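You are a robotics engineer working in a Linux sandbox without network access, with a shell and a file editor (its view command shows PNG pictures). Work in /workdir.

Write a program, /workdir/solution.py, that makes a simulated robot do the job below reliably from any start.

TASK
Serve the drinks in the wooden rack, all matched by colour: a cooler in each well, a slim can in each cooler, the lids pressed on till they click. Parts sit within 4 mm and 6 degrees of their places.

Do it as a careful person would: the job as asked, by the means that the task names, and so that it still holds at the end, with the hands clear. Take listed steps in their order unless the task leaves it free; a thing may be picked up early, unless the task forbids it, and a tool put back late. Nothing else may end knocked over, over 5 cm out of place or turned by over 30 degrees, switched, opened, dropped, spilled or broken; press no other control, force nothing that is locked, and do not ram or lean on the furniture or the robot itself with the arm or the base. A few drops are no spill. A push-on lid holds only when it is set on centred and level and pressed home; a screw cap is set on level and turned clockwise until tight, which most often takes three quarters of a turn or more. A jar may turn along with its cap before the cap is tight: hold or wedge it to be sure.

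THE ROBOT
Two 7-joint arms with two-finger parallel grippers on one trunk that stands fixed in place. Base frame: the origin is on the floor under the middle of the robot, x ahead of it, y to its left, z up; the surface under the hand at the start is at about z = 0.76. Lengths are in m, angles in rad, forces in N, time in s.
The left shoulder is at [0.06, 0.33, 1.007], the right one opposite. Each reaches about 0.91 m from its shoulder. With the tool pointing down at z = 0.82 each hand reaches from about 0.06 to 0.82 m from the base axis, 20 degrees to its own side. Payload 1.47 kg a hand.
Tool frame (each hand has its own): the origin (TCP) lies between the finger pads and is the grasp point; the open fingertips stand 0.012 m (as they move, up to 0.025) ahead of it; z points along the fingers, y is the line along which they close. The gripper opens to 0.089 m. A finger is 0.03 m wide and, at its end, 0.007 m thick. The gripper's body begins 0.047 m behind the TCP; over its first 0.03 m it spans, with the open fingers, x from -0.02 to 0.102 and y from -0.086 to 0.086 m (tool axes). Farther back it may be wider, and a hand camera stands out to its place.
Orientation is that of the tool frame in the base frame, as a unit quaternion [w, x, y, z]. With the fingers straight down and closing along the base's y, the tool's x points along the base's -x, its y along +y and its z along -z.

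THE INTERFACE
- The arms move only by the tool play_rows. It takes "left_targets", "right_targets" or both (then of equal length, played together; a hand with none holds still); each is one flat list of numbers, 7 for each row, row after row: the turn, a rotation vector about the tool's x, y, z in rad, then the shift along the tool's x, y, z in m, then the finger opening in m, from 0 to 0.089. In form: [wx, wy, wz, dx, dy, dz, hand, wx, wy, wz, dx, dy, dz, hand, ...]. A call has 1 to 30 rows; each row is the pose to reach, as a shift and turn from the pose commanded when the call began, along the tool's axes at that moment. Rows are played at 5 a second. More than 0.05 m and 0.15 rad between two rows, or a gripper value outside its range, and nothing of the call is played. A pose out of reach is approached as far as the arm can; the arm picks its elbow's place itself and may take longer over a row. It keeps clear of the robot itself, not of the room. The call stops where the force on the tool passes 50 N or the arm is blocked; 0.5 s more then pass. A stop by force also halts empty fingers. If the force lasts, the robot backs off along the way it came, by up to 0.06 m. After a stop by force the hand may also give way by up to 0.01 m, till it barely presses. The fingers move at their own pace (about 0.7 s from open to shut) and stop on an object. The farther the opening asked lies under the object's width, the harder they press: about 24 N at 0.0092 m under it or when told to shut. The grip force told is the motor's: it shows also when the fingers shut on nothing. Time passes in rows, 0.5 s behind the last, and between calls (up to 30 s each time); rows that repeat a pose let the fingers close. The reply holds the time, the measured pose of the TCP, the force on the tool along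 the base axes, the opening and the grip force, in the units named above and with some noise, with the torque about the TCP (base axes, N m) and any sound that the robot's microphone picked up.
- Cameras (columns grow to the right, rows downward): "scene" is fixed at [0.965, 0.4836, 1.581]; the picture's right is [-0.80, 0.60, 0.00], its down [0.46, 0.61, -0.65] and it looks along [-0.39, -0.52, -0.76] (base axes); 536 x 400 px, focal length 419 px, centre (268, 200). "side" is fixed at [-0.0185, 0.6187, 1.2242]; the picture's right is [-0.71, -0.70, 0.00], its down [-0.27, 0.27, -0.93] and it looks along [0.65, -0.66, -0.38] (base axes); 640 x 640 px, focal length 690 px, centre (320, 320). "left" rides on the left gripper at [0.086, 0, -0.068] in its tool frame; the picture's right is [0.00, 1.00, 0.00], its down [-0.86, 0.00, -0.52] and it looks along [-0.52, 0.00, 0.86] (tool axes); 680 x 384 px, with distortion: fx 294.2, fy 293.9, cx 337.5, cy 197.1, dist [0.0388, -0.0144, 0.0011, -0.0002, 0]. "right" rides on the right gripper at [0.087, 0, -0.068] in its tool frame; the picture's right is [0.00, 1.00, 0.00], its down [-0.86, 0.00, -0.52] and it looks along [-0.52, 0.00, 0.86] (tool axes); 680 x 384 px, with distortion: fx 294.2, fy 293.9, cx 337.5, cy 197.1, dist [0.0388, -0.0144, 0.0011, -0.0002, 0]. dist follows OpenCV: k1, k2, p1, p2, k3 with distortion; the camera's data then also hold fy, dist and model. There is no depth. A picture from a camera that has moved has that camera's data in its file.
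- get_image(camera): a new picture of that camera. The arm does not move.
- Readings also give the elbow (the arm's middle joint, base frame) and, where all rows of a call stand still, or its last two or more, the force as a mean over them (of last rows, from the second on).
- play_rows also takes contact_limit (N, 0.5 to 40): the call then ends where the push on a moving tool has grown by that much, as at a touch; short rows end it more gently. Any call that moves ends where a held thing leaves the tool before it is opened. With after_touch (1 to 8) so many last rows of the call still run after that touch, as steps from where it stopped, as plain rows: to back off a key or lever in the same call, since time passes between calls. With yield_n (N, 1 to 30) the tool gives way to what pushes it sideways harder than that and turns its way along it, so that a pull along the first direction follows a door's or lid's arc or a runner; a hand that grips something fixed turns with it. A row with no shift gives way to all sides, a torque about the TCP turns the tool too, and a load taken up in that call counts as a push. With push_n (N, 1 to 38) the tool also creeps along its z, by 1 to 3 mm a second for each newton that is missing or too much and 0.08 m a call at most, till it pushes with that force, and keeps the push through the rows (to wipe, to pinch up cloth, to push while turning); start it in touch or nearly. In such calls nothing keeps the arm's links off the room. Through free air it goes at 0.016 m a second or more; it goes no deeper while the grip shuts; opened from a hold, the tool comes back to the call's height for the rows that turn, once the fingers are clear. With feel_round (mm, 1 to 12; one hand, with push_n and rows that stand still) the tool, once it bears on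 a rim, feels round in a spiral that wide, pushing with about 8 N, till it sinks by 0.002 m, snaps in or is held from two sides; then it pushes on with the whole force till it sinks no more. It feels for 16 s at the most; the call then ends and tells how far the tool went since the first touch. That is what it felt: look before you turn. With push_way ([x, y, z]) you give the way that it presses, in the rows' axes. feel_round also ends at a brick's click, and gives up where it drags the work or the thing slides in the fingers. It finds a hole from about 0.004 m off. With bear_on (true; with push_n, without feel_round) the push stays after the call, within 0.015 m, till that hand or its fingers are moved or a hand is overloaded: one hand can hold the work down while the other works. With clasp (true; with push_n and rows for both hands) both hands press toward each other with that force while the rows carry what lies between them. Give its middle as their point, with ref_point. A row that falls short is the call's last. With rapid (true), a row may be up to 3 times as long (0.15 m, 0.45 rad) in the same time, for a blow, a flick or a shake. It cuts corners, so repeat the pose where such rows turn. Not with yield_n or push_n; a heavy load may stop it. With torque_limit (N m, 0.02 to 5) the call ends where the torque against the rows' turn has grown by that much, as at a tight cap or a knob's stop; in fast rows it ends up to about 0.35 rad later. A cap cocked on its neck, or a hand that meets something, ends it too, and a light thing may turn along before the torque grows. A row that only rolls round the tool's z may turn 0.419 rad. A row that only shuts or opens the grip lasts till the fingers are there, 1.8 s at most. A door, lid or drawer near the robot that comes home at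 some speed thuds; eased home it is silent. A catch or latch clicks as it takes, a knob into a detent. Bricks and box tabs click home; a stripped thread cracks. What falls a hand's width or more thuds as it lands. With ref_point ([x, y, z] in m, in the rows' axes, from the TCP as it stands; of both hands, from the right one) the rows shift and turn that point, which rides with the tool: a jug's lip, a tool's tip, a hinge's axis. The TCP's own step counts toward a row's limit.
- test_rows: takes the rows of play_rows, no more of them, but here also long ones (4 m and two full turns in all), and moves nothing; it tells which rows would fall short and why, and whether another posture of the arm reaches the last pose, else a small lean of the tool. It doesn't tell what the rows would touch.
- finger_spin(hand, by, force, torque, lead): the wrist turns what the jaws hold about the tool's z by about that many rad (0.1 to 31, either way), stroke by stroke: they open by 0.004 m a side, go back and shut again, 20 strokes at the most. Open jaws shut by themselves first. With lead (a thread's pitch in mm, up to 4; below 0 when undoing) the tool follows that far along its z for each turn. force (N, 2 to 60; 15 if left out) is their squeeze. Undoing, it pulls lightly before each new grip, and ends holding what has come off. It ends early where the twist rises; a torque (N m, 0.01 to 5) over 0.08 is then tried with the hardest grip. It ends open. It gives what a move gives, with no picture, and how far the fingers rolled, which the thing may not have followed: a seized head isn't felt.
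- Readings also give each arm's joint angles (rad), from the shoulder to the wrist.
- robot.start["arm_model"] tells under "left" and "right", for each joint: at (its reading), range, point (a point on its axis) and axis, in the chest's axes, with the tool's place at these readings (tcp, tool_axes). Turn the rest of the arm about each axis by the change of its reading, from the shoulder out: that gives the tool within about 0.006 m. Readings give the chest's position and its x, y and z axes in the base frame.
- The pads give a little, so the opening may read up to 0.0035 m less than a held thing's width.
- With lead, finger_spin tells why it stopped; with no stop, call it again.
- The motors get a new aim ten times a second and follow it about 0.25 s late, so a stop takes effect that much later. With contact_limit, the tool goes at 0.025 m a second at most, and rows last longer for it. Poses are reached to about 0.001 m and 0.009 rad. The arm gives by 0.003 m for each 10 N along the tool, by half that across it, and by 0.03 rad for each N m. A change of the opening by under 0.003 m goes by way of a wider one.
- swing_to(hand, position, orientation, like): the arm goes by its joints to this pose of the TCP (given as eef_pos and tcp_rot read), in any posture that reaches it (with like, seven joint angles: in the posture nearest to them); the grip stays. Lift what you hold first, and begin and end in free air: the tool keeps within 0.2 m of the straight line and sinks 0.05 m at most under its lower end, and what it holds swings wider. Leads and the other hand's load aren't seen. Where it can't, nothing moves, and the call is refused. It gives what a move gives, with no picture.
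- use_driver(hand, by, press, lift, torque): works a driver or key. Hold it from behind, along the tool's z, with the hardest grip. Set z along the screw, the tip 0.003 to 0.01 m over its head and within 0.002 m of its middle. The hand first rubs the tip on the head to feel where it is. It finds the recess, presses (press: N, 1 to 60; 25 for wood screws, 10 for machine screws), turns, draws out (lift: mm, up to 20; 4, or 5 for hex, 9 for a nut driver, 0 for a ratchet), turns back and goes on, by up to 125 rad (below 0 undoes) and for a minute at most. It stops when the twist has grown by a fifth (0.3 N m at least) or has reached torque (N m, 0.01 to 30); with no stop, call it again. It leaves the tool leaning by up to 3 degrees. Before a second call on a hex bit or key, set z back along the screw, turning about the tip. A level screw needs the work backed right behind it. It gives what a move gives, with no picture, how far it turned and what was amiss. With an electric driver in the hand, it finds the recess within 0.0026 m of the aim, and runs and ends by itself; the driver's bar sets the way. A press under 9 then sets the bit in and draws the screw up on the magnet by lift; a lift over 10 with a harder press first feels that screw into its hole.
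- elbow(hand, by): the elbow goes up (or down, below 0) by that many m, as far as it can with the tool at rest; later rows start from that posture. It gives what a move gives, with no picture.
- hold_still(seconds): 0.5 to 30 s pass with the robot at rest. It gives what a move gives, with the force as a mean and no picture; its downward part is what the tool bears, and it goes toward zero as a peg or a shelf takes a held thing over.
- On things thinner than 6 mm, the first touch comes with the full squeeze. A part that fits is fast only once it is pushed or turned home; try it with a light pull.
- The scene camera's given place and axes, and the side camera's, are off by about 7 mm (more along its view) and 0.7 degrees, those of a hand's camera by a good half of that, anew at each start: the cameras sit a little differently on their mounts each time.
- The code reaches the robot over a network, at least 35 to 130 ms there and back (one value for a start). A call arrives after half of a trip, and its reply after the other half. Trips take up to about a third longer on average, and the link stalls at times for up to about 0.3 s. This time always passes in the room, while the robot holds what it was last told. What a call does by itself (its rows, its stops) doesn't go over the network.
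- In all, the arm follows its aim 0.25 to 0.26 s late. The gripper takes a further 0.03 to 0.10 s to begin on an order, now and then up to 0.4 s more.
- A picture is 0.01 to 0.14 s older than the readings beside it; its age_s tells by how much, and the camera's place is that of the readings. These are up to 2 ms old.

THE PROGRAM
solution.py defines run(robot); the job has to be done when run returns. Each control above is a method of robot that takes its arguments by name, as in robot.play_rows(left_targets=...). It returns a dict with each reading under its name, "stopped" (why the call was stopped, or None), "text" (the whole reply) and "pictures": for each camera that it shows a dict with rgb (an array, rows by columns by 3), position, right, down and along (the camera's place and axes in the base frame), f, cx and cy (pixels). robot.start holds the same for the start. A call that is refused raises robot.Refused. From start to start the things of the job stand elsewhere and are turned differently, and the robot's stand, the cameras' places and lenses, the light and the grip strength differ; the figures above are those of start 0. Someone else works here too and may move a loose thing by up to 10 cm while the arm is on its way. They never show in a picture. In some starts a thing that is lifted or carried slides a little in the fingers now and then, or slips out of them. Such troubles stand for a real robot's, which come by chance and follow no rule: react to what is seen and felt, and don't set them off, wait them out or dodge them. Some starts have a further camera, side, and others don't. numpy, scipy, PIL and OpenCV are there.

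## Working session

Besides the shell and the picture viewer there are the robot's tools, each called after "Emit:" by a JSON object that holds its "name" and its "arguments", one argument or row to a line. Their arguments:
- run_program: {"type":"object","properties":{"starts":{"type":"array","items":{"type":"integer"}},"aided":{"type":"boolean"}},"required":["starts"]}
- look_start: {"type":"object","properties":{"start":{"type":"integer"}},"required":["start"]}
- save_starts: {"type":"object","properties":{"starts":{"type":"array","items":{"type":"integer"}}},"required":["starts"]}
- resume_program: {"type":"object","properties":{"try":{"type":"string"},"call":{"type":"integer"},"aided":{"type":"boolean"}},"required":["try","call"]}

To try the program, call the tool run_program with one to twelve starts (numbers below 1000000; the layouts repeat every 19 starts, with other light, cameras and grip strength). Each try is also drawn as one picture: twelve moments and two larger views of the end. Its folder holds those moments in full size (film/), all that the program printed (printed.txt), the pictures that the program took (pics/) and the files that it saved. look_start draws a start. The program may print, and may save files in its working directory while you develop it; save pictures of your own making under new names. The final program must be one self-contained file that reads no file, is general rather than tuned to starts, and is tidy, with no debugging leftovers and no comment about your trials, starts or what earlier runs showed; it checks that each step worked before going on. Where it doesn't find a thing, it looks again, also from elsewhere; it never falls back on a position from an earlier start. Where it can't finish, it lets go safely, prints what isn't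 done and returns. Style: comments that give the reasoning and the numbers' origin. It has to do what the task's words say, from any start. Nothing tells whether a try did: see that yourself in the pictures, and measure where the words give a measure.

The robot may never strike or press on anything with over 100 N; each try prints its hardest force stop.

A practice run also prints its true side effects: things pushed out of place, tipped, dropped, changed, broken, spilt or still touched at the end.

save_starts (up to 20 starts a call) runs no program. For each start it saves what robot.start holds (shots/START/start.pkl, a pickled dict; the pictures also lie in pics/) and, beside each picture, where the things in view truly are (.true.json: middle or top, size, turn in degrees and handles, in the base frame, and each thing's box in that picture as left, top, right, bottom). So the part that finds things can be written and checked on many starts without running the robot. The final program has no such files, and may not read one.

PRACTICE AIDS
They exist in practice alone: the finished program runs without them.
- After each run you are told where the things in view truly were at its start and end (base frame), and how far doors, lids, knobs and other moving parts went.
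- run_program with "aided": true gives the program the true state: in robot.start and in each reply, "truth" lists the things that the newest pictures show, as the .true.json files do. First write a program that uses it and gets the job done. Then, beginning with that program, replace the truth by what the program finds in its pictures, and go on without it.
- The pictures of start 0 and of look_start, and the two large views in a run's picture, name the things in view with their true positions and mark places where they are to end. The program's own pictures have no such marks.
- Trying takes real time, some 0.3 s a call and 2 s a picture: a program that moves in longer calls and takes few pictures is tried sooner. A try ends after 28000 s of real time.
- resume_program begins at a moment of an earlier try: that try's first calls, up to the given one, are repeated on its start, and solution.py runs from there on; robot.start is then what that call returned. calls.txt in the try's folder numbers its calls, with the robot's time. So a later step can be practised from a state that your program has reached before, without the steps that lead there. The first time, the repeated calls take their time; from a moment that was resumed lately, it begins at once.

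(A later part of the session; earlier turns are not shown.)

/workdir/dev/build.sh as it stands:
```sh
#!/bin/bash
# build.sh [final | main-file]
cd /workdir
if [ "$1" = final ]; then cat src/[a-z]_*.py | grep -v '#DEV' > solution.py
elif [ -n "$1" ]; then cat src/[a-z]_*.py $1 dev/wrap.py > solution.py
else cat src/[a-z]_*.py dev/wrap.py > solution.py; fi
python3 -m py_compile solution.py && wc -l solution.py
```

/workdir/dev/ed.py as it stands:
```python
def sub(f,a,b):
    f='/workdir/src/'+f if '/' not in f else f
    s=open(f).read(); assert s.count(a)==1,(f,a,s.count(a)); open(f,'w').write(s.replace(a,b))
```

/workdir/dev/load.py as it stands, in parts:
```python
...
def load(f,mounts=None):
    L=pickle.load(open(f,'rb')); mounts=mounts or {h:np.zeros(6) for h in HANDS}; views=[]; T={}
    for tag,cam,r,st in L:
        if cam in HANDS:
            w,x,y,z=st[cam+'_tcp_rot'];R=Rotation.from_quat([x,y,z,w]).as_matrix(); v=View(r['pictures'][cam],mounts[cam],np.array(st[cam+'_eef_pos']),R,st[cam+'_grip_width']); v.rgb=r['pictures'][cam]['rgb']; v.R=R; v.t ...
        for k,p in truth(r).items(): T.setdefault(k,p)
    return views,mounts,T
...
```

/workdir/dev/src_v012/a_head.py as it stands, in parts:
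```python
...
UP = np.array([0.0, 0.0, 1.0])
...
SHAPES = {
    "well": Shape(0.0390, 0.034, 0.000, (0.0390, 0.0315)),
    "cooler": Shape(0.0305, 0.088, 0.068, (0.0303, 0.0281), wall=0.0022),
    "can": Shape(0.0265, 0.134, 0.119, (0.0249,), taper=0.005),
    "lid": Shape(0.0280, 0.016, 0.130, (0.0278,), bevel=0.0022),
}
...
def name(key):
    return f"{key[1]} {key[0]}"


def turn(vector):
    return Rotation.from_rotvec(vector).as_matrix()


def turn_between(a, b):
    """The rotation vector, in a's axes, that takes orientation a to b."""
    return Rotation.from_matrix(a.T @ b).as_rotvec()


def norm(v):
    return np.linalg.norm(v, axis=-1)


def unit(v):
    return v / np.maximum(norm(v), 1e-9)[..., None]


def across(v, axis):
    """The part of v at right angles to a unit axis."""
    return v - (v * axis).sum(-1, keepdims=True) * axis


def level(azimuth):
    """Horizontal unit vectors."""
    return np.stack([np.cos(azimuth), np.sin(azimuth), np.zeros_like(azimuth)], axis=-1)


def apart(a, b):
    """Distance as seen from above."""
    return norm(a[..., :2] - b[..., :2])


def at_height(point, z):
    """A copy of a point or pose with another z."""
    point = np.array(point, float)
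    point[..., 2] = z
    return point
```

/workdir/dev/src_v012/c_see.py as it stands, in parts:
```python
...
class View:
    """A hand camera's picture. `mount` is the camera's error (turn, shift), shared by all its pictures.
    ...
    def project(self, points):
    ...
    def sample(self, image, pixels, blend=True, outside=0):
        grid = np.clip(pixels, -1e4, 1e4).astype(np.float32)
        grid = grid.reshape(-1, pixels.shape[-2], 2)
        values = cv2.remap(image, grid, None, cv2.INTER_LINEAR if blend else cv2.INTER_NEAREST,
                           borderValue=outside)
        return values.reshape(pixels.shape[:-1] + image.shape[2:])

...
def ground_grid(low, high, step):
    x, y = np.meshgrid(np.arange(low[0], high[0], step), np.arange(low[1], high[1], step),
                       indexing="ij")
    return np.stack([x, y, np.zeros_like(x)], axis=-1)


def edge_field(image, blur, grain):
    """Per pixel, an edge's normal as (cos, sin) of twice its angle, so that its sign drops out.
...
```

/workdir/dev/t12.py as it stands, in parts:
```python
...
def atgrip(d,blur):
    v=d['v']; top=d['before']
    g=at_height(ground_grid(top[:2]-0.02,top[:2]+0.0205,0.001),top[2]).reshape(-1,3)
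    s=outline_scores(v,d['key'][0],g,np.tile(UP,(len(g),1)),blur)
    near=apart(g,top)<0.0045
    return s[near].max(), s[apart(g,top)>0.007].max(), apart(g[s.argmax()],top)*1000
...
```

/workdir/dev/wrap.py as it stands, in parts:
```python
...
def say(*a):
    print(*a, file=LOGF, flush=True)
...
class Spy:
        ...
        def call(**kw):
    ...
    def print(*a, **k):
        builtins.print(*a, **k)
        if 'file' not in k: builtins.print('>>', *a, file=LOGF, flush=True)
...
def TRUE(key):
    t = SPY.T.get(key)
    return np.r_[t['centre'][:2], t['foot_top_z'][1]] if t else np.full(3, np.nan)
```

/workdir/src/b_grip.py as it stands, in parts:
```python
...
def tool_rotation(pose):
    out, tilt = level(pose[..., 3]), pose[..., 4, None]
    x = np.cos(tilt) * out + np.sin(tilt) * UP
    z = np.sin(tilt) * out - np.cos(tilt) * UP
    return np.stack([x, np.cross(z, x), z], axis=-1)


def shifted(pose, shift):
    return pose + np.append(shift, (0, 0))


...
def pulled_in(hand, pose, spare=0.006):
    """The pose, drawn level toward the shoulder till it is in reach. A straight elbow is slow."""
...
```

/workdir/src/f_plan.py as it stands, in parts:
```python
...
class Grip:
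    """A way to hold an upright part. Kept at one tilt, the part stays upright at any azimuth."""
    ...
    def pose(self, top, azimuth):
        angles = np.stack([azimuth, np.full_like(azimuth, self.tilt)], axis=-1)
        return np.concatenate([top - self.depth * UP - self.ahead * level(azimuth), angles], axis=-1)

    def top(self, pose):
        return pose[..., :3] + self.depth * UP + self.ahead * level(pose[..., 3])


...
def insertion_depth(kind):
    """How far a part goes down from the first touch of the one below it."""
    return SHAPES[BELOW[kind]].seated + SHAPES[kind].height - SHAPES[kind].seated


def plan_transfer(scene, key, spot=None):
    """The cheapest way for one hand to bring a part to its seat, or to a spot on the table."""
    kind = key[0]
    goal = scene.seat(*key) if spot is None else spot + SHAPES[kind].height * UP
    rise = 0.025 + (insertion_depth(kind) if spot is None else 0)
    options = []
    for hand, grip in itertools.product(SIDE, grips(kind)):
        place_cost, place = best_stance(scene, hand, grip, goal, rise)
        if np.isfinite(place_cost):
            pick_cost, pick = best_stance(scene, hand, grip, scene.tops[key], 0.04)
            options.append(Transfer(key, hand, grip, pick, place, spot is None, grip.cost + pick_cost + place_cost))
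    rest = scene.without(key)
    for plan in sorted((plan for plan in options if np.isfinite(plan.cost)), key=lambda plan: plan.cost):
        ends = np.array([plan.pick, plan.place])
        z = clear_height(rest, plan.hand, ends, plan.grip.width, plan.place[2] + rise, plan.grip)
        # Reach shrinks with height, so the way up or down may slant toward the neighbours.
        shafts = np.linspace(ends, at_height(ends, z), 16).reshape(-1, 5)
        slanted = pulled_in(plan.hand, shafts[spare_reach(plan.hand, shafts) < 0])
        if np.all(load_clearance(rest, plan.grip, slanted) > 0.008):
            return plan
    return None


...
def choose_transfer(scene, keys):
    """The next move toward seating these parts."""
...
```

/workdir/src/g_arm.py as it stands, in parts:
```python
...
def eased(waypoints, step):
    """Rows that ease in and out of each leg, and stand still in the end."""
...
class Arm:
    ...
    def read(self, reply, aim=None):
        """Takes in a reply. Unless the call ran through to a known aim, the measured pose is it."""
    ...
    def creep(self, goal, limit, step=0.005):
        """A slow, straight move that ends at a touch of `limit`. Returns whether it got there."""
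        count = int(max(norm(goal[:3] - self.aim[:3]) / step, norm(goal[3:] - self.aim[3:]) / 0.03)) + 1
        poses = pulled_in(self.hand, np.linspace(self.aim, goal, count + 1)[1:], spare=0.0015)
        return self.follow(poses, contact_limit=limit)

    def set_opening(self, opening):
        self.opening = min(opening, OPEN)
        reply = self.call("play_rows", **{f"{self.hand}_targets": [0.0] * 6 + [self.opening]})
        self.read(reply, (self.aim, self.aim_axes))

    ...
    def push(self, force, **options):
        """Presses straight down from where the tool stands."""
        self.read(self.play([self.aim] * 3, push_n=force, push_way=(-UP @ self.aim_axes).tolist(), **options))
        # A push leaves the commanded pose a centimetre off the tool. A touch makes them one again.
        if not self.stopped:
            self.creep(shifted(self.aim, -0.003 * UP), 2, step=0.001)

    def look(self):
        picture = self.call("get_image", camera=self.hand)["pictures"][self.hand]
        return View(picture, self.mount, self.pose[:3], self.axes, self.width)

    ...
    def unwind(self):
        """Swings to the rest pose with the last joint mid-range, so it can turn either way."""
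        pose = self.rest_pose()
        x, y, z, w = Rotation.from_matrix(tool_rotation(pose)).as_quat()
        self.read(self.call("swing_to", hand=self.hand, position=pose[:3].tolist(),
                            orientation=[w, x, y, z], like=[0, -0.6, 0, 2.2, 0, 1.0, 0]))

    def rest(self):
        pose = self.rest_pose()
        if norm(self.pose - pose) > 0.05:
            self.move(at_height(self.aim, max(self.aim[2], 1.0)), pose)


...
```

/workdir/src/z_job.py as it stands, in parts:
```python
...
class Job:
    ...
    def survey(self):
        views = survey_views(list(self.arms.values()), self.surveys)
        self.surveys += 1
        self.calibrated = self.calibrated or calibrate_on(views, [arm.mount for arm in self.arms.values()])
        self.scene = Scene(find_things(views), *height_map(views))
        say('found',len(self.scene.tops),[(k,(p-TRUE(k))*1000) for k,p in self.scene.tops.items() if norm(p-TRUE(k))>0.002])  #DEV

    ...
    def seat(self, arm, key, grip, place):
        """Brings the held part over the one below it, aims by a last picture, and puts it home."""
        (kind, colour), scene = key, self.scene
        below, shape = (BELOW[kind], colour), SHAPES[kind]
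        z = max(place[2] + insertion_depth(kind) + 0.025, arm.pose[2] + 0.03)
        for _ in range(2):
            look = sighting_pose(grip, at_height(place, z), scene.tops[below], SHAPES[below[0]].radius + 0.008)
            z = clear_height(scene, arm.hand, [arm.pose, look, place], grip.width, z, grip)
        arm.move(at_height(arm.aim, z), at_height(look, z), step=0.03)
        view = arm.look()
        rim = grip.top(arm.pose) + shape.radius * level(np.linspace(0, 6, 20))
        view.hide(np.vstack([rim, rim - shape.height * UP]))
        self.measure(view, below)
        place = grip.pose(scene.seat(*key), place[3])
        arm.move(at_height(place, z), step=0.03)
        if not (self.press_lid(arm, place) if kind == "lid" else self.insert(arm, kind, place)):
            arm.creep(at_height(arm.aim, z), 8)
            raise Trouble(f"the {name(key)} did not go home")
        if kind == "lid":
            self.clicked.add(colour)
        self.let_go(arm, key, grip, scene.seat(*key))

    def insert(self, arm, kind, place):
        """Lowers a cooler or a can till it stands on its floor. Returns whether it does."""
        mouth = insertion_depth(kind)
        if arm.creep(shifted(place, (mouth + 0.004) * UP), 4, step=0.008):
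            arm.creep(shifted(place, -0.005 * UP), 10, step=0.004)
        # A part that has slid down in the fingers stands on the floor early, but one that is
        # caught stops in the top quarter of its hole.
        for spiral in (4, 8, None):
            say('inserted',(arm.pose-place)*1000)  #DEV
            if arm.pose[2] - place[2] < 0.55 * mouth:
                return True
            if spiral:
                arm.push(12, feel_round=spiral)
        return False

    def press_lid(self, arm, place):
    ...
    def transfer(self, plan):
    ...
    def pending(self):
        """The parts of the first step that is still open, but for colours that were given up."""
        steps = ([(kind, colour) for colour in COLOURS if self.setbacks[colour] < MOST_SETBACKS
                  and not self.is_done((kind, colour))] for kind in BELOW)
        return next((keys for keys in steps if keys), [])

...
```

```bash
cd /workdir; cat > src/d_outline.py <<'E'


def edge_support(view, lines, shown=True):
    """The share of a drawing that runs along edges. Each line has the shape (drawings, points, 3)."""
    lines = [view.project(line) for line in lines]
    pixels = np.hstack(lines)
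    u, v = np.moveaxis(unit(np.hstack([np.gradient(line, axis=1) for line in lines])), -1, 0)
    seen = (view.sample(view.usable, pixels, False) > 0) & shown
    straight, slanted = np.moveaxis(view.sample(edge_field(view.tone, 1.0, 4.0), pixels), -1, 0)
    return (seen * ((v * v - u * u) * straight - 2 * u * v * slanted)).sum(axis=1) / (seen.sum(axis=1) + 5)


def outline_scores(view, kind, tops, axes):
    """For each pose of a part, the share of its rim, sides and foot that runs along edges."""
    shape = SHAPES[kind]
    tops, axes = tops[:, None], axes[:, None]
    toward = across(view.position - tops, axes)
    front, side = unit(toward), np.cross(axes, unit(toward))
    facing = np.arccos(np.minimum(shape.radius / norm(toward), 1))      # half the wall that shows

    def on_wall(radius, angle, drop):
        ring = np.cos(angle)[..., None] * front + np.sin(angle)[..., None] * side
        return tops + radius * ring - np.reshape(drop, (-1, 1)) * axes

    down = np.linspace(0.2, 0.85, int(shape.height / 0.012) + 2) * shape.height
    lines = [on_wall(shape.edges[0], np.linspace(0, 2 * np.pi, 48), shape.bevel),
             on_wall(shape.radius, facing * np.linspace(-1, 1, 20), shape.height - shape.taper),
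             on_wall(shape.radius, facing, down), on_wall(shape.radius, -facing, down)]
    return edge_support(view, lines, (facing > 0.5) | (np.arange(68 + 2 * len(down)) < 48))


def round_about(top, step):
    """Level places within 3 mm of a top."""
    return at_height(ground_grid(top[:2] - 0.003, top[:2] + 0.0031, step), top[2]).reshape(-1, 3)


def stands_at(view, kind, top):
    """Whether a part stands at this place. Near the lens its outline tells best."""
    tops = round_about(top, 0.001)
    return outline_scores(view, kind, tops, np.tile(UP, (len(tops), 1))).max() > 0.45


def held_height(view, kind, top):
    """The height of a held part's rim, which may have slid down from `top` by up to 35 mm."""
    tops = np.vstack([round_about(top - slid * UP, 0.0005) for slid in np.arange(0, 0.036, 0.001)])
    ring = level(np.linspace(0, 2 * np.pi, 96))
    return tops[edge_support(view, [tops[:, None] + r * ring for r in SHAPES[kind].edges]).argmax(), 2]
E
cd dev; python3 - <<'E'
from ed import sub
sub('z_job.py','''    def insert(self, arm, kind, place):
        """Lowers a cooler or a can till it stands on its floor. Returns whether it does."""
        mouth = insertion_depth(kind)
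        if arm.creep(shifted(place, (mouth + 0.004) * UP), 4, step=0.008):
            arm.creep(shifted(place, -0.005 * UP), 10, step=0.004)
        # A part that has slid down in the fingers stands on the floor early, but one that is
        # caught stops in the top quarter of its hole.
        for spiral in (4, 8, None):
            say('inserted',(arm.pose-place)*1000)  #DEV
            if arm.pose[2] - place[2] < 0.55 * mouth:
                return True
            if spiral:
                arm.push(12, feel_round=spiral)
        return False
''','''    def insert(self, arm, grip, place):
        """Lowers a cooler or a can till it stands on its floor. Returns whether it does."""
        mouth = insertion_depth(grip.kind)

        def is_home():
            # A part that is caught stops in the top quarter of its hole. One that has slid down
            # in the fingers stops the hand early too, but then its rim shows at the right height.
            say('inserted',(arm.pose-place)*1000)  #DEV
            if arm.pose[2] - place[2] < 0.4 * mouth:
                return True
            rim = held_height(arm.look(), grip.kind, grip.top(arm.pose))
            say('rim %.1f'%((rim-grip.top(place)[2])*1000))  #DEV
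            return rim - grip.top(place)[2] < 0.35 * mouth

        if arm.creep(shifted(place, (mouth + 0.004) * UP), 4, step=0.008):
            arm.creep(shifted(place, -0.005 * UP), 10, step=0.004)
        # Feeling round may drag the rack, so a plain push comes first.
        for options in ({}, {"feel_round": 4}, {"feel_round": 8}):
            if is_home():
                return True
            arm.push(12, **options)
        return is_home()
''')
sub('z_job.py','self.insert(arm, kind, place)','self.insert(arm, grip, place)')
sub('f_plan.py','''    rise = 0.025 + (insertion_depth(kind) if spot is None else 0)
''','''    if any(colour != key[1] and apart(top, goal) < 0.04 for (_, colour), top in scene.tops.items()):
        return None
    rise = 0.025 + (insertion_depth(kind) if spot is None else 0)
''')
E
cd ..; cat > dev/t18.py <<'E'
from load import *
D=[d for d in pickle.load(open('dev/atgrip.pkl','rb')) if d['stage']==0]
print(len(D),[(d['run'],d['i']) for d in D if not stands_at(View(d['pic'],d['mount'],d['tcp'],d['R'],d['width']),d['key'][0],d['before'])])
for kind in ('cooler','can'):
  E=[]
  for d in [d for d in pickle.load(open('dev/inhand.pkl','rb')) if d['key'][0]==kind]:
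    v=View(d['pic'],d['mount'],d['tcp'],d['R'],d['width']); Rz=turn([0,0,np.arctan2(d['R'][0,1],-d['R'][1,1])])
    E.append(held_height(v,kind,d['tcp']+Rz@d['rel0'])-d['tcp'][2]-d['rel'][2])
  print(kind,len(E),np.percentile(E,[0,2,50,98,100])*1000)
E
python3 dev/t18.py
cat > dev/m_ins.py <<'E'


def run(robot):
    job = Job(robot)
    arm = job.arms["right" if robot.start["right_finger_force"] > 10 else "left"]
    arm.opening = 0.049
    x, y = arm.pose[:2]
    # depth and ahead of the four resumed cases
    depth = 0.0115 if arm.hand == "right" else 0.0125
    grip = Grip("cooler", arm.pose[4], 0.0, depth, 0)
    place = at_height(arm.pose, 0.862 - depth)
    print(job.insert(arm, grip, place))
    arm.set_opening(0.075)
    arm.creep(shifted(arm.aim, 0.05 * UP), 8)
    arm.look()
E
dev/build.sh dev/m_ins.py
```

```text
105 [('009_start23', 23), ('010_start41', 23), ('010_start41', 100), ('010_start42', 67), ('010_start43', 71), ('010_start43', 95), ('010_start43', 99), ('010_start44', 23)]
cooler 118 [-6.2  -3.87 -0.5   0.8   1.1 ]
can 111 [-24.3  -23.28  -4.7   -0.36   0.2 ]
1415 solution.py
```

Emit:
{"name": "resume_program", "arguments": {
  "try": "runs/017_start208",
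  "call": 112,
  "aided": true
}}

```text
start 208: the program ran to its end; ended at 248 s after 5 calls; force stops 0; side effects: none; picture: runs/018_start208/film.png
truly, at the start (base frame, m): drinks rack middle [0.745, -0.13, 0.777], turned -90.0 degrees; red can cooler middle [0.548, 0.214, 0.809], turned -90.0 degrees; slim red can middle [0.641, 0.034, 0.832], turned -110.0 degrees; yellow can cooler middle [0.863, 0.043, 0.804], turned -77.0 degrees; slim yellow can middle [0.549, 0.124, 0.832], turned -96.0 degrees; green can cooler middle [0.64, 0.214, 0.809], turned -90.0 degrees; slim green can middle [0.549, 0.034, 0.832], turned -82.0 degrees; blue can cooler middle [0.733, 0.034, 0.809], turned -90.0 degrees; slim blue can middle [0.619, 0.111, 0.832], turned 1.0 degrees; red can lid middle [0.732, 0.214, 0.773], turned -90.0 degrees; yellow can lid middle [0.732, 0.304, 0.773], turned -90.0 degrees; green can lid middle [0.555, 0.286, 0.773], turned -2.0 degrees; blue can lid middle [0.64, 0.304, 0.773], turned -90.0 degrees; salt shaker middle [0.59, -0.21, 0.804], turned -90.0 degrees; serving tray middle [0.641, 0.169, 0.764], turned -90.0 degrees; tumbler middle [0.61, -0.35, 0.806], turned -90.0 degrees
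truly, at the end (base frame, m): drinks rack middle [0.744, -0.13, 0.777], turned -90.0 degrees; red can cooler middle [0.697, -0.082, 0.818], turned -71.0 degrees; slim red can middle [0.641, 0.034, 0.832], turned -110.0 degrees; yellow can cooler middle [0.697, -0.179, 0.818], turned -110.0 degrees; slim yellow can middle [0.549, 0.124, 0.832], turned -96.0 degrees; green can cooler middle [0.793, -0.082, 0.818], turned -100.0 degrees; slim green can middle [0.549, 0.034, 0.832], turned -82.0 degrees; blue can cooler middle [0.793, -0.178, 0.818], turned -122.0 degrees; slim blue can middle [0.619, 0.111, 0.832], turned 1.0 degrees; red can lid middle [0.732, 0.214, 0.773], turned -90.0 degrees; yellow can lid middle [0.732, 0.304, 0.773], turned -90.0 degrees; green can lid middle [0.555, 0.286, 0.773], turned -2.0 degrees; blue can lid middle [0.64, 0.304, 0.773], turned -90.0 degrees; salt shaker middle [0.59, -0.21, 0.804], turned -90.0 degrees; tumbler middle [0.61, -0.35, 0.806], turned -90.0 degrees; popcorn scoop middle [0.78, -0.37, 0.781], turned -82.0 degrees
truly, parts that move: orange can ring pull turns from 0 (shut) to 100 (open) degrees: -0 at the start, -0 to -0 on the way, -0 at the end; cassette slot flap turns from 0 (shut) to 90 (open) degrees: -0 at the start, -0 to -0 on the way, -0 at the end; sound switch slides from 0 (shut) to 7 (open) mm: 0 at the start, 0 to 0 on the way, 0 at the end; repeat switch slides from 0 (shut) to 7 (open) mm: 0 at the start, 0 to 0 on the way, 0 at the end; key lock switch slides from 0 (shut) to 7 (open) mm: 0 at the start, 0 to 0 on the way, 0 at the end
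True
```

Emit:
{"name": "resume_program", "arguments": {
  "try": "runs/017_start200",
  "call": 59,
  "aided": true
}}

```text
start 200: the program ran to its end; ended at 135 s after 6 calls; force stops 0; side effects: none; picture: runs/019_start200/film.png
truly, at the start (base frame, m): drinks rack middle [0.755, -0.237, 0.777], turned -88.0 degrees; red can cooler middle [0.54, 0.108, 0.809], turned -91.0 degrees; slim red can middle [0.63, -0.073, 0.832], turned -111.0 degrees; yellow can cooler middle [0.723, 0.016, 0.809], turned -91.0 degrees; slim yellow can middle [0.539, 0.018, 0.832], turned -97.0 degrees; green can cooler middle [0.632, 0.107, 0.809], turned -91.0 degrees; slim green can middle [0.539, -0.141, 0.827], turned 68.0 degrees; blue can cooler middle [0.722, -0.074, 0.809], turned -91.0 degrees; slim blue can middle [0.647, 0.017, 0.832], turned 79.0 degrees; red can lid middle [0.724, 0.106, 0.773], turned -91.0 degrees; yellow can lid middle [0.734, 0.186, 0.773], turned -11.0 degrees; green can lid middle [0.531, 0.186, 0.773], turned 73.0 degrees; blue can lid middle [0.633, 0.197, 0.773], turned -91.0 degrees; salt shaker middle [0.59, -0.31, 0.804], turned -90.0 degrees; popcorn bowl middle [0.715, 0.387, 0.825], turned -90.0 degrees
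truly, at the end (base frame, m): drinks rack middle [0.755, -0.237, 0.777], turned -88.0 degrees; red can cooler middle [0.54, 0.108, 0.809], turned -91.0 degrees; slim red can middle [0.63, -0.073, 0.832], turned -111.0 degrees; yellow can cooler middle [0.723, 0.016, 0.809], turned -91.0 degrees; slim yellow can middle [0.539, 0.018, 0.832], turned -97.0 degrees; green can cooler middle [0.801, -0.187, 0.818], turned -64.0 degrees; slim green can middle [0.539, -0.141, 0.827], turned 68.0 degrees; blue can cooler middle [0.722, -0.074, 0.809], turned -91.0 degrees; slim blue can middle [0.647, 0.017, 0.832], turned 79.0 degrees; red can lid middle [0.724, 0.106, 0.773], turned -91.0 degrees; yellow can lid middle [0.734, 0.186, 0.773], turned -11.0 degrees; green can lid middle [0.531, 0.186, 0.773], turned 73.0 degrees; blue can lid middle [0.633, 0.197, 0.773], turned -91.0 degrees; salt shaker middle [0.59, -0.31, 0.804], turned -90.0 degrees; coaster middle [0.955, -0.39, 0.763], turned -90.0 degrees; popcorn scoop middle [0.78, -0.47, 0.781], turned -82.0 degrees
truly, parts that move: selector tape button slides from 0 (shut) to 3 (open) mm: -0 at the start, -0 to -0 on the way, -0 at the end; selector second input button slides from 0 (shut) to 3 (open) mm: -0 at the start, -0 to -0 on the way, -0 at the end; selector third input button slides from 0 (shut) to 3 (open) mm: -0 at the start, -0 to -0 on the way, -0 at the end; cassette slot flap turns from 0 (shut) to 90 (open) degrees: -0 at the start, -0 to -0 on the way, -0 at the end; sound switch slides from 0 (shut) to 7 (open) mm: 0 at the start, 0 to 0 on the way, 0 at the end; television power button slides from 0 (shut) to 3 (open) mm: -0 at the start, -0 to -0 on the way, -0 at the end
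True
```

```bash
cd /workdir; cat > dev/f.sh <<'E'
#!/bin/bash
sed -e 's/ e[01]\.[0-9]* q\[[^]]*\]//' -e 's/  */ /g' -e "s/{'contact_limit': \([0-9.]*\)}/lim\1/" -e "s/, 'push_way': \[[^]]*\]//" -e 's/np.float64//g' -e 's/array//g' -e "s/[()']//g" /workdir/runs/$1/log.txt | grep -v "^ e "
E
chmod +x dev/f.sh; dev/f.sh 018_start208 | cut -c1-220; dev/f.sh 019_start200 | cut -c1-220; python3 - <<'E'
import pickle,numpy as np
D=[d for d in pickle.load(open('/workdir/dev/atgrip.pkl','rb')) if d['stage']==0]
for d in D:
    if (d['run'],d['i']) in [('009_start23', 23), ('010_start41', 23), ('010_start41', 100), ('010_start42', 67), ('010_start43', 71), ('010_start43', 95), ('010_start43', 99), ('010_start44', 23)]:
        print(d['run'],d['i'],d['key'],{k:np.round((d[k]-d['before'])*1000) for k in d if k not in('before','tcp') and getattr(d[k],'shape',0)==(3,)})
E
```

```text
1 L 1 t241 [ 696.8 -177.4 872.8] az-53 t42.0 F [ 0.2 -0.6 -0.7] g60.3/28 lim4 [yellow cooler rel [ 2. 0. 13.2] tilt 0] RACK [ 744. -130.] -90.0
2 L 8 t243 [ 696.5 -177.3 849.3] az-53 t42.1 F [-2.2 1.2 4.5] g60.3/28 lim10 [yellow cooler rel [ 1.7 -0.6 12.7] tilt 0]
inserted [ 0.9 -0.3 -0.2 -0.7 0.5]
>> True
3 L 1 t245 [ 696.5 -177.2 849.3] az-53 t42.0 F [ 0.2 -0.4 -0.4] g75.3/0 [yellow cooler rel [ 1.7 -0.7 12.7] tilt 0]
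4 L 11 t248 [ 696.8 -176.5 894.6] az-53 t42.0 F [ 0.2 -0.1 -0.4] g75.3/0 lim8 [yellow cooler rel [ 2.1 -1.3 -32.6] tilt 0]
5 pic 0 left
real time 10 cpu 1
1 R 1 t129 [ 802.7 -186.9 874.4] az11 t20.2 F [ 2.3 0. -0.4] g58.3/25 lim4 [green cooler rel [-0.7 0. -8.4] tilt 2] RACK [ 755. -237.] -88.0
2 R 8 t130 [ 803.2 -186.8 870.5] az11 t20.2 F [-1.1 -0.5 1.2] g58.3/25 lim10 TOUCH [green cooler rel [-1.2 0. -7.5] tilt 2]
inserted [ 0.3 0.1 20. -2. 2. ]
3 pic 0 right
rim 0.0
>> True
4 R 1 t132 [ 803. -187.4 870.7] az11 t19.8 F [-0.5 1. 0.5] g74.7/0 [green cooler rel [-1.9 0.8 -8.7] tilt 0]
5 R 11 t134 [ 803.3 -186.9 920.5] az11 t19.8 F [0.2 0.2 0.5] g74.7/0 lim8 
6 pic 1 right
real time 10 cpu 1
009_start23 23 ('cooler', 'green') {'true': array([ 21., -22.,   0.])}
010_start41 23 ('cooler', 'green') {'true': array([-14., -28.,   0.])}
010_start41 100 ('lid', 'yellow') {'true': array([ 0.,  0., -1.])}
010_start42 67 ('lid', 'blue') {'true': array([-62.,  -1.,   0.])}
010_start43 71 ('lid', 'yellow') {'true': array([ 0.,  0., -1.])}
010_start43 95 ('lid', 'yellow') {'true': array([ 0.,  0., -1.])}
010_start43 99 ('lid', 'yellow') {'true': array([0., 0., 0.])}
010_start44 23 ('cooler', 'blue') {'true': array([-27.,  46.,   0.])}
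```

```bash
cd /workdir; python3 - <<'E'
import pickle,glob
L=pickle.load(open('runs/017_start200/log.pkl','rb'))
print([t for t in L[25][2]['truth'] if 'cooler' in t['name']][0])
E
cat > dev/m_drop.py <<'E'


RNG = np.random.default_rng()
class Dropped(Exception): pass
def drop_move(arm, waypoints, step, width):
    poses = pulled_in(arm.hand, eased([arm.aim, *waypoints], step))
    k = RNG.integers(3, min(len(poses) - 1, 26))
    rows = [[*turn_between(arm.aim_axes, tool_rotation(p)), *(p[:3] - arm.aim[:3]) @ arm.aim_axes, arm.opening if i < k - 1 else width + 0.01] for i, p in enumerate(poses[:k + 2])]
    arm.opening = width + 0.01
    arm.read(arm.call("play_rows", **{f"{arm.hand}_targets": np.ravel(rows).tolist()}))
    return k, len(poses), poses[k]

def run(robot):
    job = Job(robot)
    for arm in job.arms.values():
        arm.unwind()
    job.survey()
    count = collections.Counter(); seat = job.seat; spoiled = set()
    def dropping(arm, key, grip, place):
        count[key] += 1
        if count[key] > 1: return seat(arm, key, grip, place)
        move = arm.move
        def fake(*w, step=0.04):
            raise Dropped(*drop_move(arm, w, step, grip.width))
        arm.move = fake
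        try: seat(arm, key, grip, place)
        finally: del arm.move
    job.seat = dropping
    for _ in range(30):
        keys = job.pending()
        if not keys: break
        try:
            plan = choose_transfer(job.scene, keys); before = dict(job.scene.tops)
            job.transfer(plan)
        except Dropped as d:
            arm = job.arms[plan.hand]; arm.move(at_height(arm.aim, 1.12)); 
            arm.move(np.array([*(arm.aim[:2] - 0.08 * level(arm.aim[3])[:2]), 1.12, arm.aim[3], 0.5])); arm.look(); arm.rest()
            arm.call("get_image", camera="scene")
            k, n, p = d.args; out = []
            for key, t in SPY.T.items():
                top = TRUE(key)
                if key in spoiled: continue
                if key == plan.key or t['tilt'] > 4 or (key in before and norm(top - before[key]) > 0.01):
                    out.append(f"{name(key)} {np.array(t['centre']) * 1000} tilt {t['tilt']}")
                if t['tilt'] > 6:
                    spoiled.add(key); job.setbacks[key[1]] = 99; job.scene.tops.pop(key, None)
                else: job.scene.tops[key] = top
            say('DROP', name(plan.key), k, n, 'foot', (plan.grip.top(p) - SHAPES[plan.key[0]].height * UP) * 1000, '->', '; '.join(out), 'pic', len(SPY.log) - 2)
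        except Trouble as t:
            say('TROUBLE', t); job.setbacks.update(c for _, c in keys)
            for key, t in SPY.T.items():
                if key not in spoiled: job.scene.tops[key] = TRUE(key)
            if sum(v for v in job.setbacks.values() if v < 50) > 14: break
E
dev/build.sh dev/m_drop.py
```

```text
{'name': 'red can cooler', 'centre': [0.54, 0.108, 0.809], 'size': [0.061, 0.061, 0.088], 'yaw': -91.0, 'tilt': 0, 'foot_top_z': [0.765, 0.853]}
1453 solution.py
```

Emit:
{"name": "run_program", "arguments": {
  "starts": [300,301,302,303,304,305],
  "aided": true
}}

```text
start 300: the program ran to its end; ended at 556 s after 261 calls; force stops 0; side effects: drinks blue can on the floor; drinks green cooler was dropped, not set down; drinks green can was dropped, not set down; drinks red cooler was dropped, not set down; drinks blue can was dropped, not set down; drinks yellow can was dropped, not set down; picture: runs/020_start300/film.png
truly, at the start (base frame, m): drinks rack middle [0.745, -0.13, 0.777], turned -90.0 degrees; red can cooler middle [0.563, 0.278, 0.809], turned 117.0 degrees; slim red can middle [0.655, 0.025, 0.832], turned -110.0 degrees; yellow can cooler middle [0.747, 0.115, 0.809], turned -90.0 degrees; slim yellow can middle [0.578, 0.141, 0.832], turned -171.0 degrees; green can cooler middle [0.655, 0.205, 0.809], turned -90.0 degrees; slim green can middle [0.562, 0.043, 0.832], turned 18.0 degrees; blue can cooler middle [0.747, 0.025, 0.809], turned -90.0 degrees; slim blue can middle [0.655, 0.115, 0.832], turned -68.0 degrees; red can lid middle [0.747, 0.205, 0.773], turned -90.0 degrees; yellow can lid middle [0.747, 0.295, 0.773], turned -90.0 degrees; green can lid middle [0.541, 0.43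, 0.768], turned 113.0 degrees; blue can lid middle [0.655, 0.295, 0.773], turned -90.0 degrees; salt shaker middle [0.59, -0.21, 0.804], turned -90.0 degrees; serving tray middle [0.655, 0.16, 0.764], turned -90.0 degrees; tumbler middle [0.61, -0.35, 0.806], turned -90.0 degrees
truly, at the end (base frame, m): drinks rack middle [0.745, -0.13, 0.777], turned -90.0 degrees; red can cooler middle [0.612, 0.061, 0.809], turned 69.0 degrees; slim red can middle [0.655, 0.025, 0.832], turned -110.0 degrees; yellow can cooler middle [0.697, -0.178, 0.818], turned -13.0 degrees; slim yellow can middle [0.663, 0.114, 0.792], turned -110.0 degrees; green can cooler middle [0.794, -0.082, 0.818], turned -49.0 degrees; slim green can middle [0.591, -0.069, 0.804], turned 111.0 degrees; blue can cooler middle [0.794, -0.179, 0.818], turned -158.0 degrees; slim blue can middle [0.251, -0.114, 0.045], turned -12.0 degrees; red can lid middle [0.747, 0.205, 0.773], turned -90.0 degrees; yellow can lid middle [0.747, 0.295, 0.773], turned -90.0 degrees; green can lid middle [0.541, 0.43, 0.768], turned 113.0 degrees; blue can lid middle [0.655, 0.295, 0.773], turned -90.0 degrees; tumbler middle [0.61, -0.35, 0.806], turned -90.0 degrees; salt shaker middle [0.59, -0.21, 0.804], turned -90.0 degrees
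truly, parts that move: orange can ring pull turns from 0 (shut) to 100 (open) degrees: -0 at the start, -0 to -0 on the way, -0 at the end; cassette slot flap turns from 0 (shut) to 90 (open) degrees: -0 at the start, -0 to -0 on the way, -0 at the end; key lock switch slides from 0 (shut) to 7 (open) mm: 0 at the start, 0 to 0 on the way, 0 at the end; sound switch slides from 0 (shut) to 7 (open) mm: 0 at the start, 0 to 0 on the way, 0 at the end

start 301: the program ran to its end; ended at 553 s after 286 calls; force stops 0; side effects: drinks green can was dropped, not set down; drinks yellow can was dropped, not set down; drinks red can was dropped, not set down; drinks blue can was dropped, not set down; drinks yellow cooler was dropped, not set down; picture: runs/020_start301/film.png
truly, at the start (base frame, m): drinks rack middle [0.743, -0.183, 0.777], turned -94.0 degrees; red can cooler middle [0.549, 0.162, 0.809], turned -90.0 degrees; slim red can middle [0.641, -0.018, 0.832], turned -110.0 degrees; yellow can cooler middle [0.733, 0.072, 0.809], turned -90.0 degrees; slim yellow can middle [0.541, 0.058, 0.832], turned -5.0 degrees; green can cooler middle [0.641, 0.162, 0.809], turned -90.0 degrees; slim green can middle [0.556, -0.025, 0.832], turned 90.0 degrees; blue can cooler middle [0.733, -0.018, 0.809], turned -90.0 degrees; slim blue can middle [0.641, 0.072, 0.832], turned -68.0 degrees; red can lid middle [0.733, 0.162, 0.773], turned -90.0 degrees; yellow can lid middle [0.733, 0.252, 0.773], turned -90.0 degrees; green can lid middle [0.549, 0.252, 0.773], turned -90.0 degrees; blue can lid middle [0.641, 0.252, 0.773], turned -90.0 degrees; salt shaker middle [0.59, -0.26, 0.804], turned -90.0 degrees; serving tray middle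 [0.641, 0.117, 0.764], turned -90.0 degrees
truly, at the end (base frame, m): drinks rack middle [0.743, -0.183, 0.777], turned -94.0 degrees; red can cooler middle [0.699, -0.132, 0.818], turned -137.0 degrees; slim red can middle [0.521, -0.211, 0.787], turned -86.0 degrees; yellow can cooler middle [0.693, -0.228, 0.818], turned -130.0 degrees; slim yellow can middle [0.693, -0.228, 0.846], turned -35.0 degrees; green can cooler middle [0.795, -0.138, 0.818], turned -78.0 degrees; slim green can middle [0.778, -0.192, 0.863], turned 64.0 degrees; blue can cooler middle [0.792, -0.241, 0.823], turned -151.0 degrees; slim blue can middle [0.698, 0.123, 0.802], turned -59.0 degrees; red can lid middle [0.735, 0.164, 0.778], turned -90.0 degrees; yellow can lid middle [0.693, -0.228, 0.916], turned -165.0 degrees; green can lid middle [0.549, 0.252, 0.773], turned -90.0 degrees; blue can lid middle [0.641, 0.252, 0.773], turned -90.0 degrees; salt shaker middle [0.595, -0.269, 0.804], turned -91.0 degrees; tumbler middle [0.61, -0.4, 0.806], turned -90.0 degrees; popcorn scoop middle [0.78, -0.42, 0.781], turned -82.0 degrees
truly, parts that move: orange can ring pull turns from 0 (shut) to 100 (open) degrees: -0 at the start, -0 to -0 on the way, -0 at the end; cassette slot flap turns from 0 (shut) to 90 (open) degrees: -0 at the start, -0 to -0 on the way, -0 at the end; tracking knob turns from -90 (shut) to 90 (open) degrees: -0 at the start, -0 to -0 on the way, -0 at the end; sound switch slides from 0 (shut) to 7 (open) mm: 0 at the start, 0 to 0 on the way, 0 at the end; repeat switch slides from 0 (shut) to 7 (open) mm: 0 at the start, 0 to 0 on the way, 0 at the end; television power button slides from 0 (shut) to 3 (open) mm: -0 at the start, -0 to -0 on the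 way, -0 at the end

start 302: the program ran to its end; ended at 407 s after 199 calls; force stops 0; side effects: drinks red cooler was dropped, not set down; drinks yellow cooler was dropped, not set down; drinks green can was dropped, not set down; drinks green cooler was dropped, not set down; picture: runs/020_start302/film.png
truly, at the start (base frame, m): drinks rack middle [0.745, -0.13, 0.777], turned -90.0 degrees; red can cooler middle [0.563, 0.205, 0.809], turned -90.0 degrees; slim red can middle [0.655, 0.025, 0.832], turned -110.0 degrees; yellow can cooler middle [0.747, 0.115, 0.809], turned -90.0 degrees; slim yellow can middle [0.563, 0.115, 0.832], turned -96.0 degrees; green can cooler middle [0.655, 0.205, 0.809], turned -90.0 degrees; slim green can middle [0.545, 0.014, 0.832], turned 70.0 degrees; blue can cooler middle [0.877, 0.025, 0.804], turned 162.0 degrees; slim blue can middle [0.655, 0.115, 0.832], turned -68.0 degrees; red can lid middle [0.747, 0.205, 0.773], turned -90.0 degrees; yellow can lid middle [0.747, 0.295, 0.773], turned -90.0 degrees; green can lid middle [0.552, 0.299, 0.773], turned 89.0 degrees; blue can lid middle [0.655, 0.295, 0.773], turned -90.0 degrees; salt shaker middle [0.59, -0.21, 0.804], turned -90.0 degrees; tumbler middle [0.61, -0.35, 0.806], turned -90.0 degrees
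truly, at the end (base frame, m): drinks rack middle [0.745, -0.13, 0.777], turned -90.0 degrees; red can cooler middle [0.698, -0.083, 0.818], turned -60.0 degrees; slim red can middle [0.609, 0.061, 0.792], turned -151.0 degrees; yellow can cooler middle [0.698, -0.178, 0.818], turned -152.0 degrees; slim yellow can middle [0.487, 0.176, 0.791], turned -133.0 degrees; green can cooler middle [0.794, -0.082, 0.818], turned -1.0 degrees; slim green can middle [0.771, 0.058, 0.792], turned 180.0 degrees; blue can cooler middle [0.904, 0.105, 0.79], turned 159.0 degrees; slim blue can middle [0.661, 0.119, 0.832], turned -60.0 degrees; red can lid middle [0.747, 0.205, 0.773], turned -90.0 degrees; yellow can lid middle [0.747, 0.295, 0.773], turned -90.0 degrees; green can lid middle [0.552, 0.299, 0.773], turned 89.0 degrees; blue can lid middle [0.655, 0.295, 0.773], turned -90.0 degrees; tumbler middle [0.61, -0.35, 0.806], turned -90.0 degrees; salt shaker middle [0.59, -0.21, 0.804], turned -90.0 degrees
truly, parts that move: orange can ring pull turns from 0 (shut) to 100 (open) degrees: -0 at the start, -0 to -0 on the way, -0 at the end; selector fifth input button slides from 0 (shut) to 3 (open) mm: -0 at the start, -0 to -0 on the way, -0 at the end; selector sixth input button slides from 0 (shut) to 3 (open) mm: -0 at the start, -0 to -0 on the way, -0 at the end; cassette slot flap turns from 0 (shut) to 90 (open) degrees: -0 at the start, -0 to -0 on the way, -0 at the end; sound switch slides from 0 (shut) to 7 (open) mm: 0 at the start, 0 to 0 on the way, 0 at the end; repeat switch slides from 0 (shut) to 7 (open) mm: 0 at the start, 0 to 0 on the way, 0 at the end; key lock switch slides from 0 (shut) to 7 (open) mm: 0 at the start, 0 to 0 on the way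, 0 at the end; television power button slides from 0 (shut) to 3 (open) mm: -0 at the start, -0 to -0 on the way, -0 at the end

start 303: the program ran to its end; ended at 290 s after 143 calls; force stops 0; side effects: none; picture: runs/020_start303/film.png
truly, at the start (base frame, m): drinks rack middle [0.745, -0.13, 0.777], turned -90.0 degrees; red can cooler middle [0.548, 0.214, 0.809], turned -90.0 degrees; slim red can middle [0.641, 0.034, 0.832], turned -110.0 degrees; yellow can cooler middle [0.863, 0.043, 0.804], turned -77.0 degrees; slim yellow can middle [0.549, 0.124, 0.832], turned -96.0 degrees; green can cooler middle [0.64, 0.214, 0.809], turned -90.0 degrees; slim green can middle [0.549, 0.034, 0.832], turned -82.0 degrees; blue can cooler middle [0.733, 0.034, 0.809], turned -90.0 degrees; slim blue can middle [0.619, 0.111, 0.832], turned 1.0 degrees; red can lid middle [0.732, 0.214, 0.773], turned -90.0 degrees; yellow can lid middle [0.732, 0.304, 0.773], turned -90.0 degrees; green can lid middle [0.555, 0.286, 0.773], turned -2.0 degrees; blue can lid middle [0.64, 0.304, 0.773], turned -90.0 degrees; salt shaker middle [0.59, -0.21, 0.804], turned -90.0 degrees; serving tray middle [0.641, 0.169, 0.764], turned -90.0 degrees; tumbler middle [0.61, -0.35, 0.806], turned -90.0 degrees
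truly, at the end (base frame, m): drinks rack middle [0.745, -0.13, 0.777], turned -90.0 degrees; red can cooler middle [0.581, 0.076, 0.809], turned -115.0 degrees; slim red can middle [0.641, 0.113, 0.792], turned -178.0 degrees; yellow can cooler middle [0.91, 0.116, 0.789], turned -31.0 degrees; slim yellow can middle [0.549, 0.124, 0.832], turned -96.0 degrees; green can cooler middle [0.826, 0.088, 0.789], turned 26.0 degrees; slim green can middle [0.545, 0.03, 0.832], turned -85.0 degrees; blue can cooler middle [0.793, -0.178, 0.818], turned -142.0 degrees; slim blue can middle [0.764, 0.067, 0.794], turned -153.0 degrees; red can lid middle [0.732, 0.214, 0.773], turned -90.0 degrees; yellow can lid middle [0.732, 0.304, 0.773], turned -90.0 degrees; green can lid middle [0.555, 0.286, 0.773], turned -2.0 degrees; blue can lid middle [0.64, 0.304, 0.773], turned -90.0 degrees; tumbler middle [0.61, -0.35, 0.806], turned -90.0 degrees; salt shaker middle [0.59, -0.21, 0.804], turned -90.0 degrees
truly, parts that move: orange can ring pull turns from 0 (shut) to 100 (open) degrees: -0 at the start, -0 to -0 on the way, -0 at the end; cassette slot flap turns from 0 (shut) to 90 (open) degrees: -0 at the start, -0 to -0 on the way, -0 at the end; sound switch slides from 0 (shut) to 7 (open) mm: 0 at the start, 0 to 0 on the way, 0 at the end; repeat switch slides from 0 (shut) to 7 (open) mm: 0 at the start, 0 to 0 on the way, 0 at the end; key lock switch slides from 0 (shut) to 7 (open) mm: 0 at the start, 0 to 0 on the way, 0 at the end

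start 304: the program ran to its end; ended at 287 s after 144 calls; force stops 0; side effects: drinks red cooler on the floor; drinks green cooler on the floor; drinks yellow cooler was dropped, not set down; drinks green cooler was dropped, not set down; drinks red cooler was dropped, not set down; drinks blue can was dropped, not set down; picture: runs/020_start304/film.png
truly, at the start (base frame, m): drinks rack middle [0.736, -0.138, 0.777], turned -91.0 degrees; red can cooler middle [0.549, 0.213, 0.809], turned -90.0 degrees; slim red can middle [0.64, 0.033, 0.832], turned -110.0 degrees; yellow can cooler middle [0.733, 0.122, 0.809], turned -90.0 degrees; slim yellow can middle [0.556, 0.106, 0.832], turned 5.0 degrees; green can cooler middle [0.641, 0.213, 0.809], turned -90.0 degrees; slim green can middle [0.545, -0.049, 0.827], turned -141.0 degrees; blue can cooler middle [0.732, 0.032, 0.809], turned -90.0 degrees; slim blue can middle [0.641, 0.123, 0.832], turned -68.0 degrees; red can lid middle [0.733, 0.212, 0.773], turned -90.0 degrees; yellow can lid middle [0.733, 0.302, 0.773], turned -90.0 degrees; green can lid middle [0.549, 0.303, 0.773], turned -90.0 degrees; blue can lid middle [0.641, 0.303, 0.773], turned -90.0 degrees; salt shaker middle [0.59, -0.21, 0.804], turned -90.0 degrees; tumbler middle [0.61, -0.35, 0.806], turned -90.0 degrees; serving tray middle [0.641, 0.168, 0.764], turned -90.0 degrees
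truly, at the end (base frame, m): drinks rack middle [0.736, -0.138, 0.777], turned -91.0 degrees; red can cooler middle [0.812, -1.177, 0.03], turned 2.0 degrees; slim red can middle [0.641, 0.033, 0.832], turned -111.0 degrees; yellow can cooler middle [0.565, -0.115, 0.789], turned -42.0 degrees; slim yellow can middle [0.556, 0.106, 0.832], turned 5.0 degrees; green can cooler middle [0.132, 0.295, 0.03], turned -8.0 degrees; slim green can middle [0.545, -0.049, 0.827], turned -141.0 degrees; blue can cooler middle [0.783, -0.187, 0.818], turned -148.0 degrees; slim blue can middle [0.659, 0.199, 0.792], turned 27.0 degrees; red can lid middle [0.735, 0.212, 0.773], turned -90.0 degrees; yellow can lid middle [0.733, 0.302, 0.773], turned -90.0 degrees; green can lid middle [0.549, 0.303, 0.773], turned -90.0 degrees; blue can lid middle [0.642, 0.305, 0.773], turned -90.0 degrees; tumbler middle [0.61, -0.35, 0.806], turned -90.0 degrees; salt shaker middle [0.59, -0.21, 0.804], turned -90.0 degrees
truly, parts that move: orange can ring pull turns from 0 (shut) to 100 (open) degrees: -0 at the start, -0 to -0 on the way, -0 at the end; cassette slot flap turns from 0 (shut) to 90 (open) degrees: -0 at the start, -0 to -0 on the way, -0 at the end; sound switch slides from 0 (shut) to 7 (open) mm: 0 at the start, 0 to 0 on the way, 0 at the end

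start 305: the program ran to its end; ended at 493 s after 234 calls; force stops 0; side effects: drinks blue can was dropped, not set down; drinks red cooler was dropped, not set down; drinks green cooler was dropped, not set down; drinks yellow can was dropped, not set down; picture: runs/020_start305/film.png
truly, at the start (base frame, m): drinks rack middle [0.745, -0.13, 0.777], turned -90.0 degrees; red can cooler middle [0.563, 0.205, 0.809], turned -90.0 degrees; slim red can middle [0.59, -0.057, 0.827], turned -74.0 degrees; yellow can cooler middle [0.747, 0.115, 0.809], turned -90.0 degrees; slim yellow can middle [0.563, 0.115, 0.832], turned -96.0 degrees; green can cooler middle [0.655, 0.205, 0.809], turned -90.0 degrees; slim green can middle [0.563, 0.025, 0.832], turned -82.0 degrees; blue can cooler middle [0.747, 0.025, 0.809], turned -90.0 degrees; slim blue can middle [0.655, 0.115, 0.832], turned -68.0 degrees; red can lid middle [0.747, 0.205, 0.773], turned -90.0 degrees; yellow can lid middle [0.747, 0.295, 0.773], turned -90.0 degrees; green can lid middle [0.563, 0.295, 0.773], turned -90.0 degrees; blue can lid middle [0.655, 0.295, 0.773], turned -90.0 degrees; salt shaker middle [0.59, -0.21, 0.804], turned -90.0 degrees; tumbler middle [0.61, -0.35, 0.806], turned -90.0 degrees
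truly, at the end (base frame, m): drinks rack middle [0.745, -0.13, 0.777], turned -90.0 degrees; red can cooler middle [0.62, 0.069, 0.809], turned -109.0 degrees; slim red can middle [0.59, -0.057, 0.827], turned -74.0 degrees; yellow can cooler middle [0.698, -0.179, 0.818], turned -115.0 degrees; slim yellow can middle [0.512, -0.158, 0.787], turned -165.0 degrees; green can cooler middle [0.602, 0.321, 0.798], turned 12.0 degrees; slim green can middle [0.563, 0.025, 0.832], turned -82.0 degrees; blue can cooler middle [0.794, -0.179, 0.818], turned -148.0 degrees; slim blue can middle [0.711, 0.085, 0.792], turned -16.0 degrees; red can lid middle [0.747, 0.205, 0.773], turned -90.0 degrees; yellow can lid middle [0.747, 0.295, 0.773], turned -90.0 degrees; green can lid middle [0.55, 0.298, 0.773], turned -93.0 degrees; blue can lid middle [0.659, 0.305, 0.773], turned -91.0 degrees; tumbler middle [0.61, -0.35, 0.806], turned -90.0 degrees; salt shaker middle [0.59, -0.21, 0.804], turned -90.0 degrees
truly, parts that move: orange can ring pull turns from 0 (shut) to 100 (open) degrees: -0 at the start, -0 to -0 on the way, -0 at the end; selector fifth input button slides from 0 (shut) to 3 (open) mm: -0 at the start, -0 to -0 on the way, -0 at the end; selector fourth input button slides from 0 (shut) to 3 (open) mm: -0 at the start, -0 to -0 on the way, -0 at the end; cassette slot flap turns from 0 (shut) to 90 (open) degrees: -0 at the start, -0 to -0 on the way, -0 at the end; television power button slides from 0 (shut) to 3 (open) mm: -0 at the start, -0 to -0 on the way, -0 at the end; key lock switch slides from 0 (shut) to 7 (open) mm: 0 at the start, 0 to 0 on the way, 0 at the end; recorder stop button slides from 0 (shut) to 2 (open) mm: -0 at the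 start, -0 to -0 on the way, -0 at the end; sound switch slides from 0 (shut) to 7 (open) mm: 0 at the start, 0 to 0 on the way, 0 at the end
```

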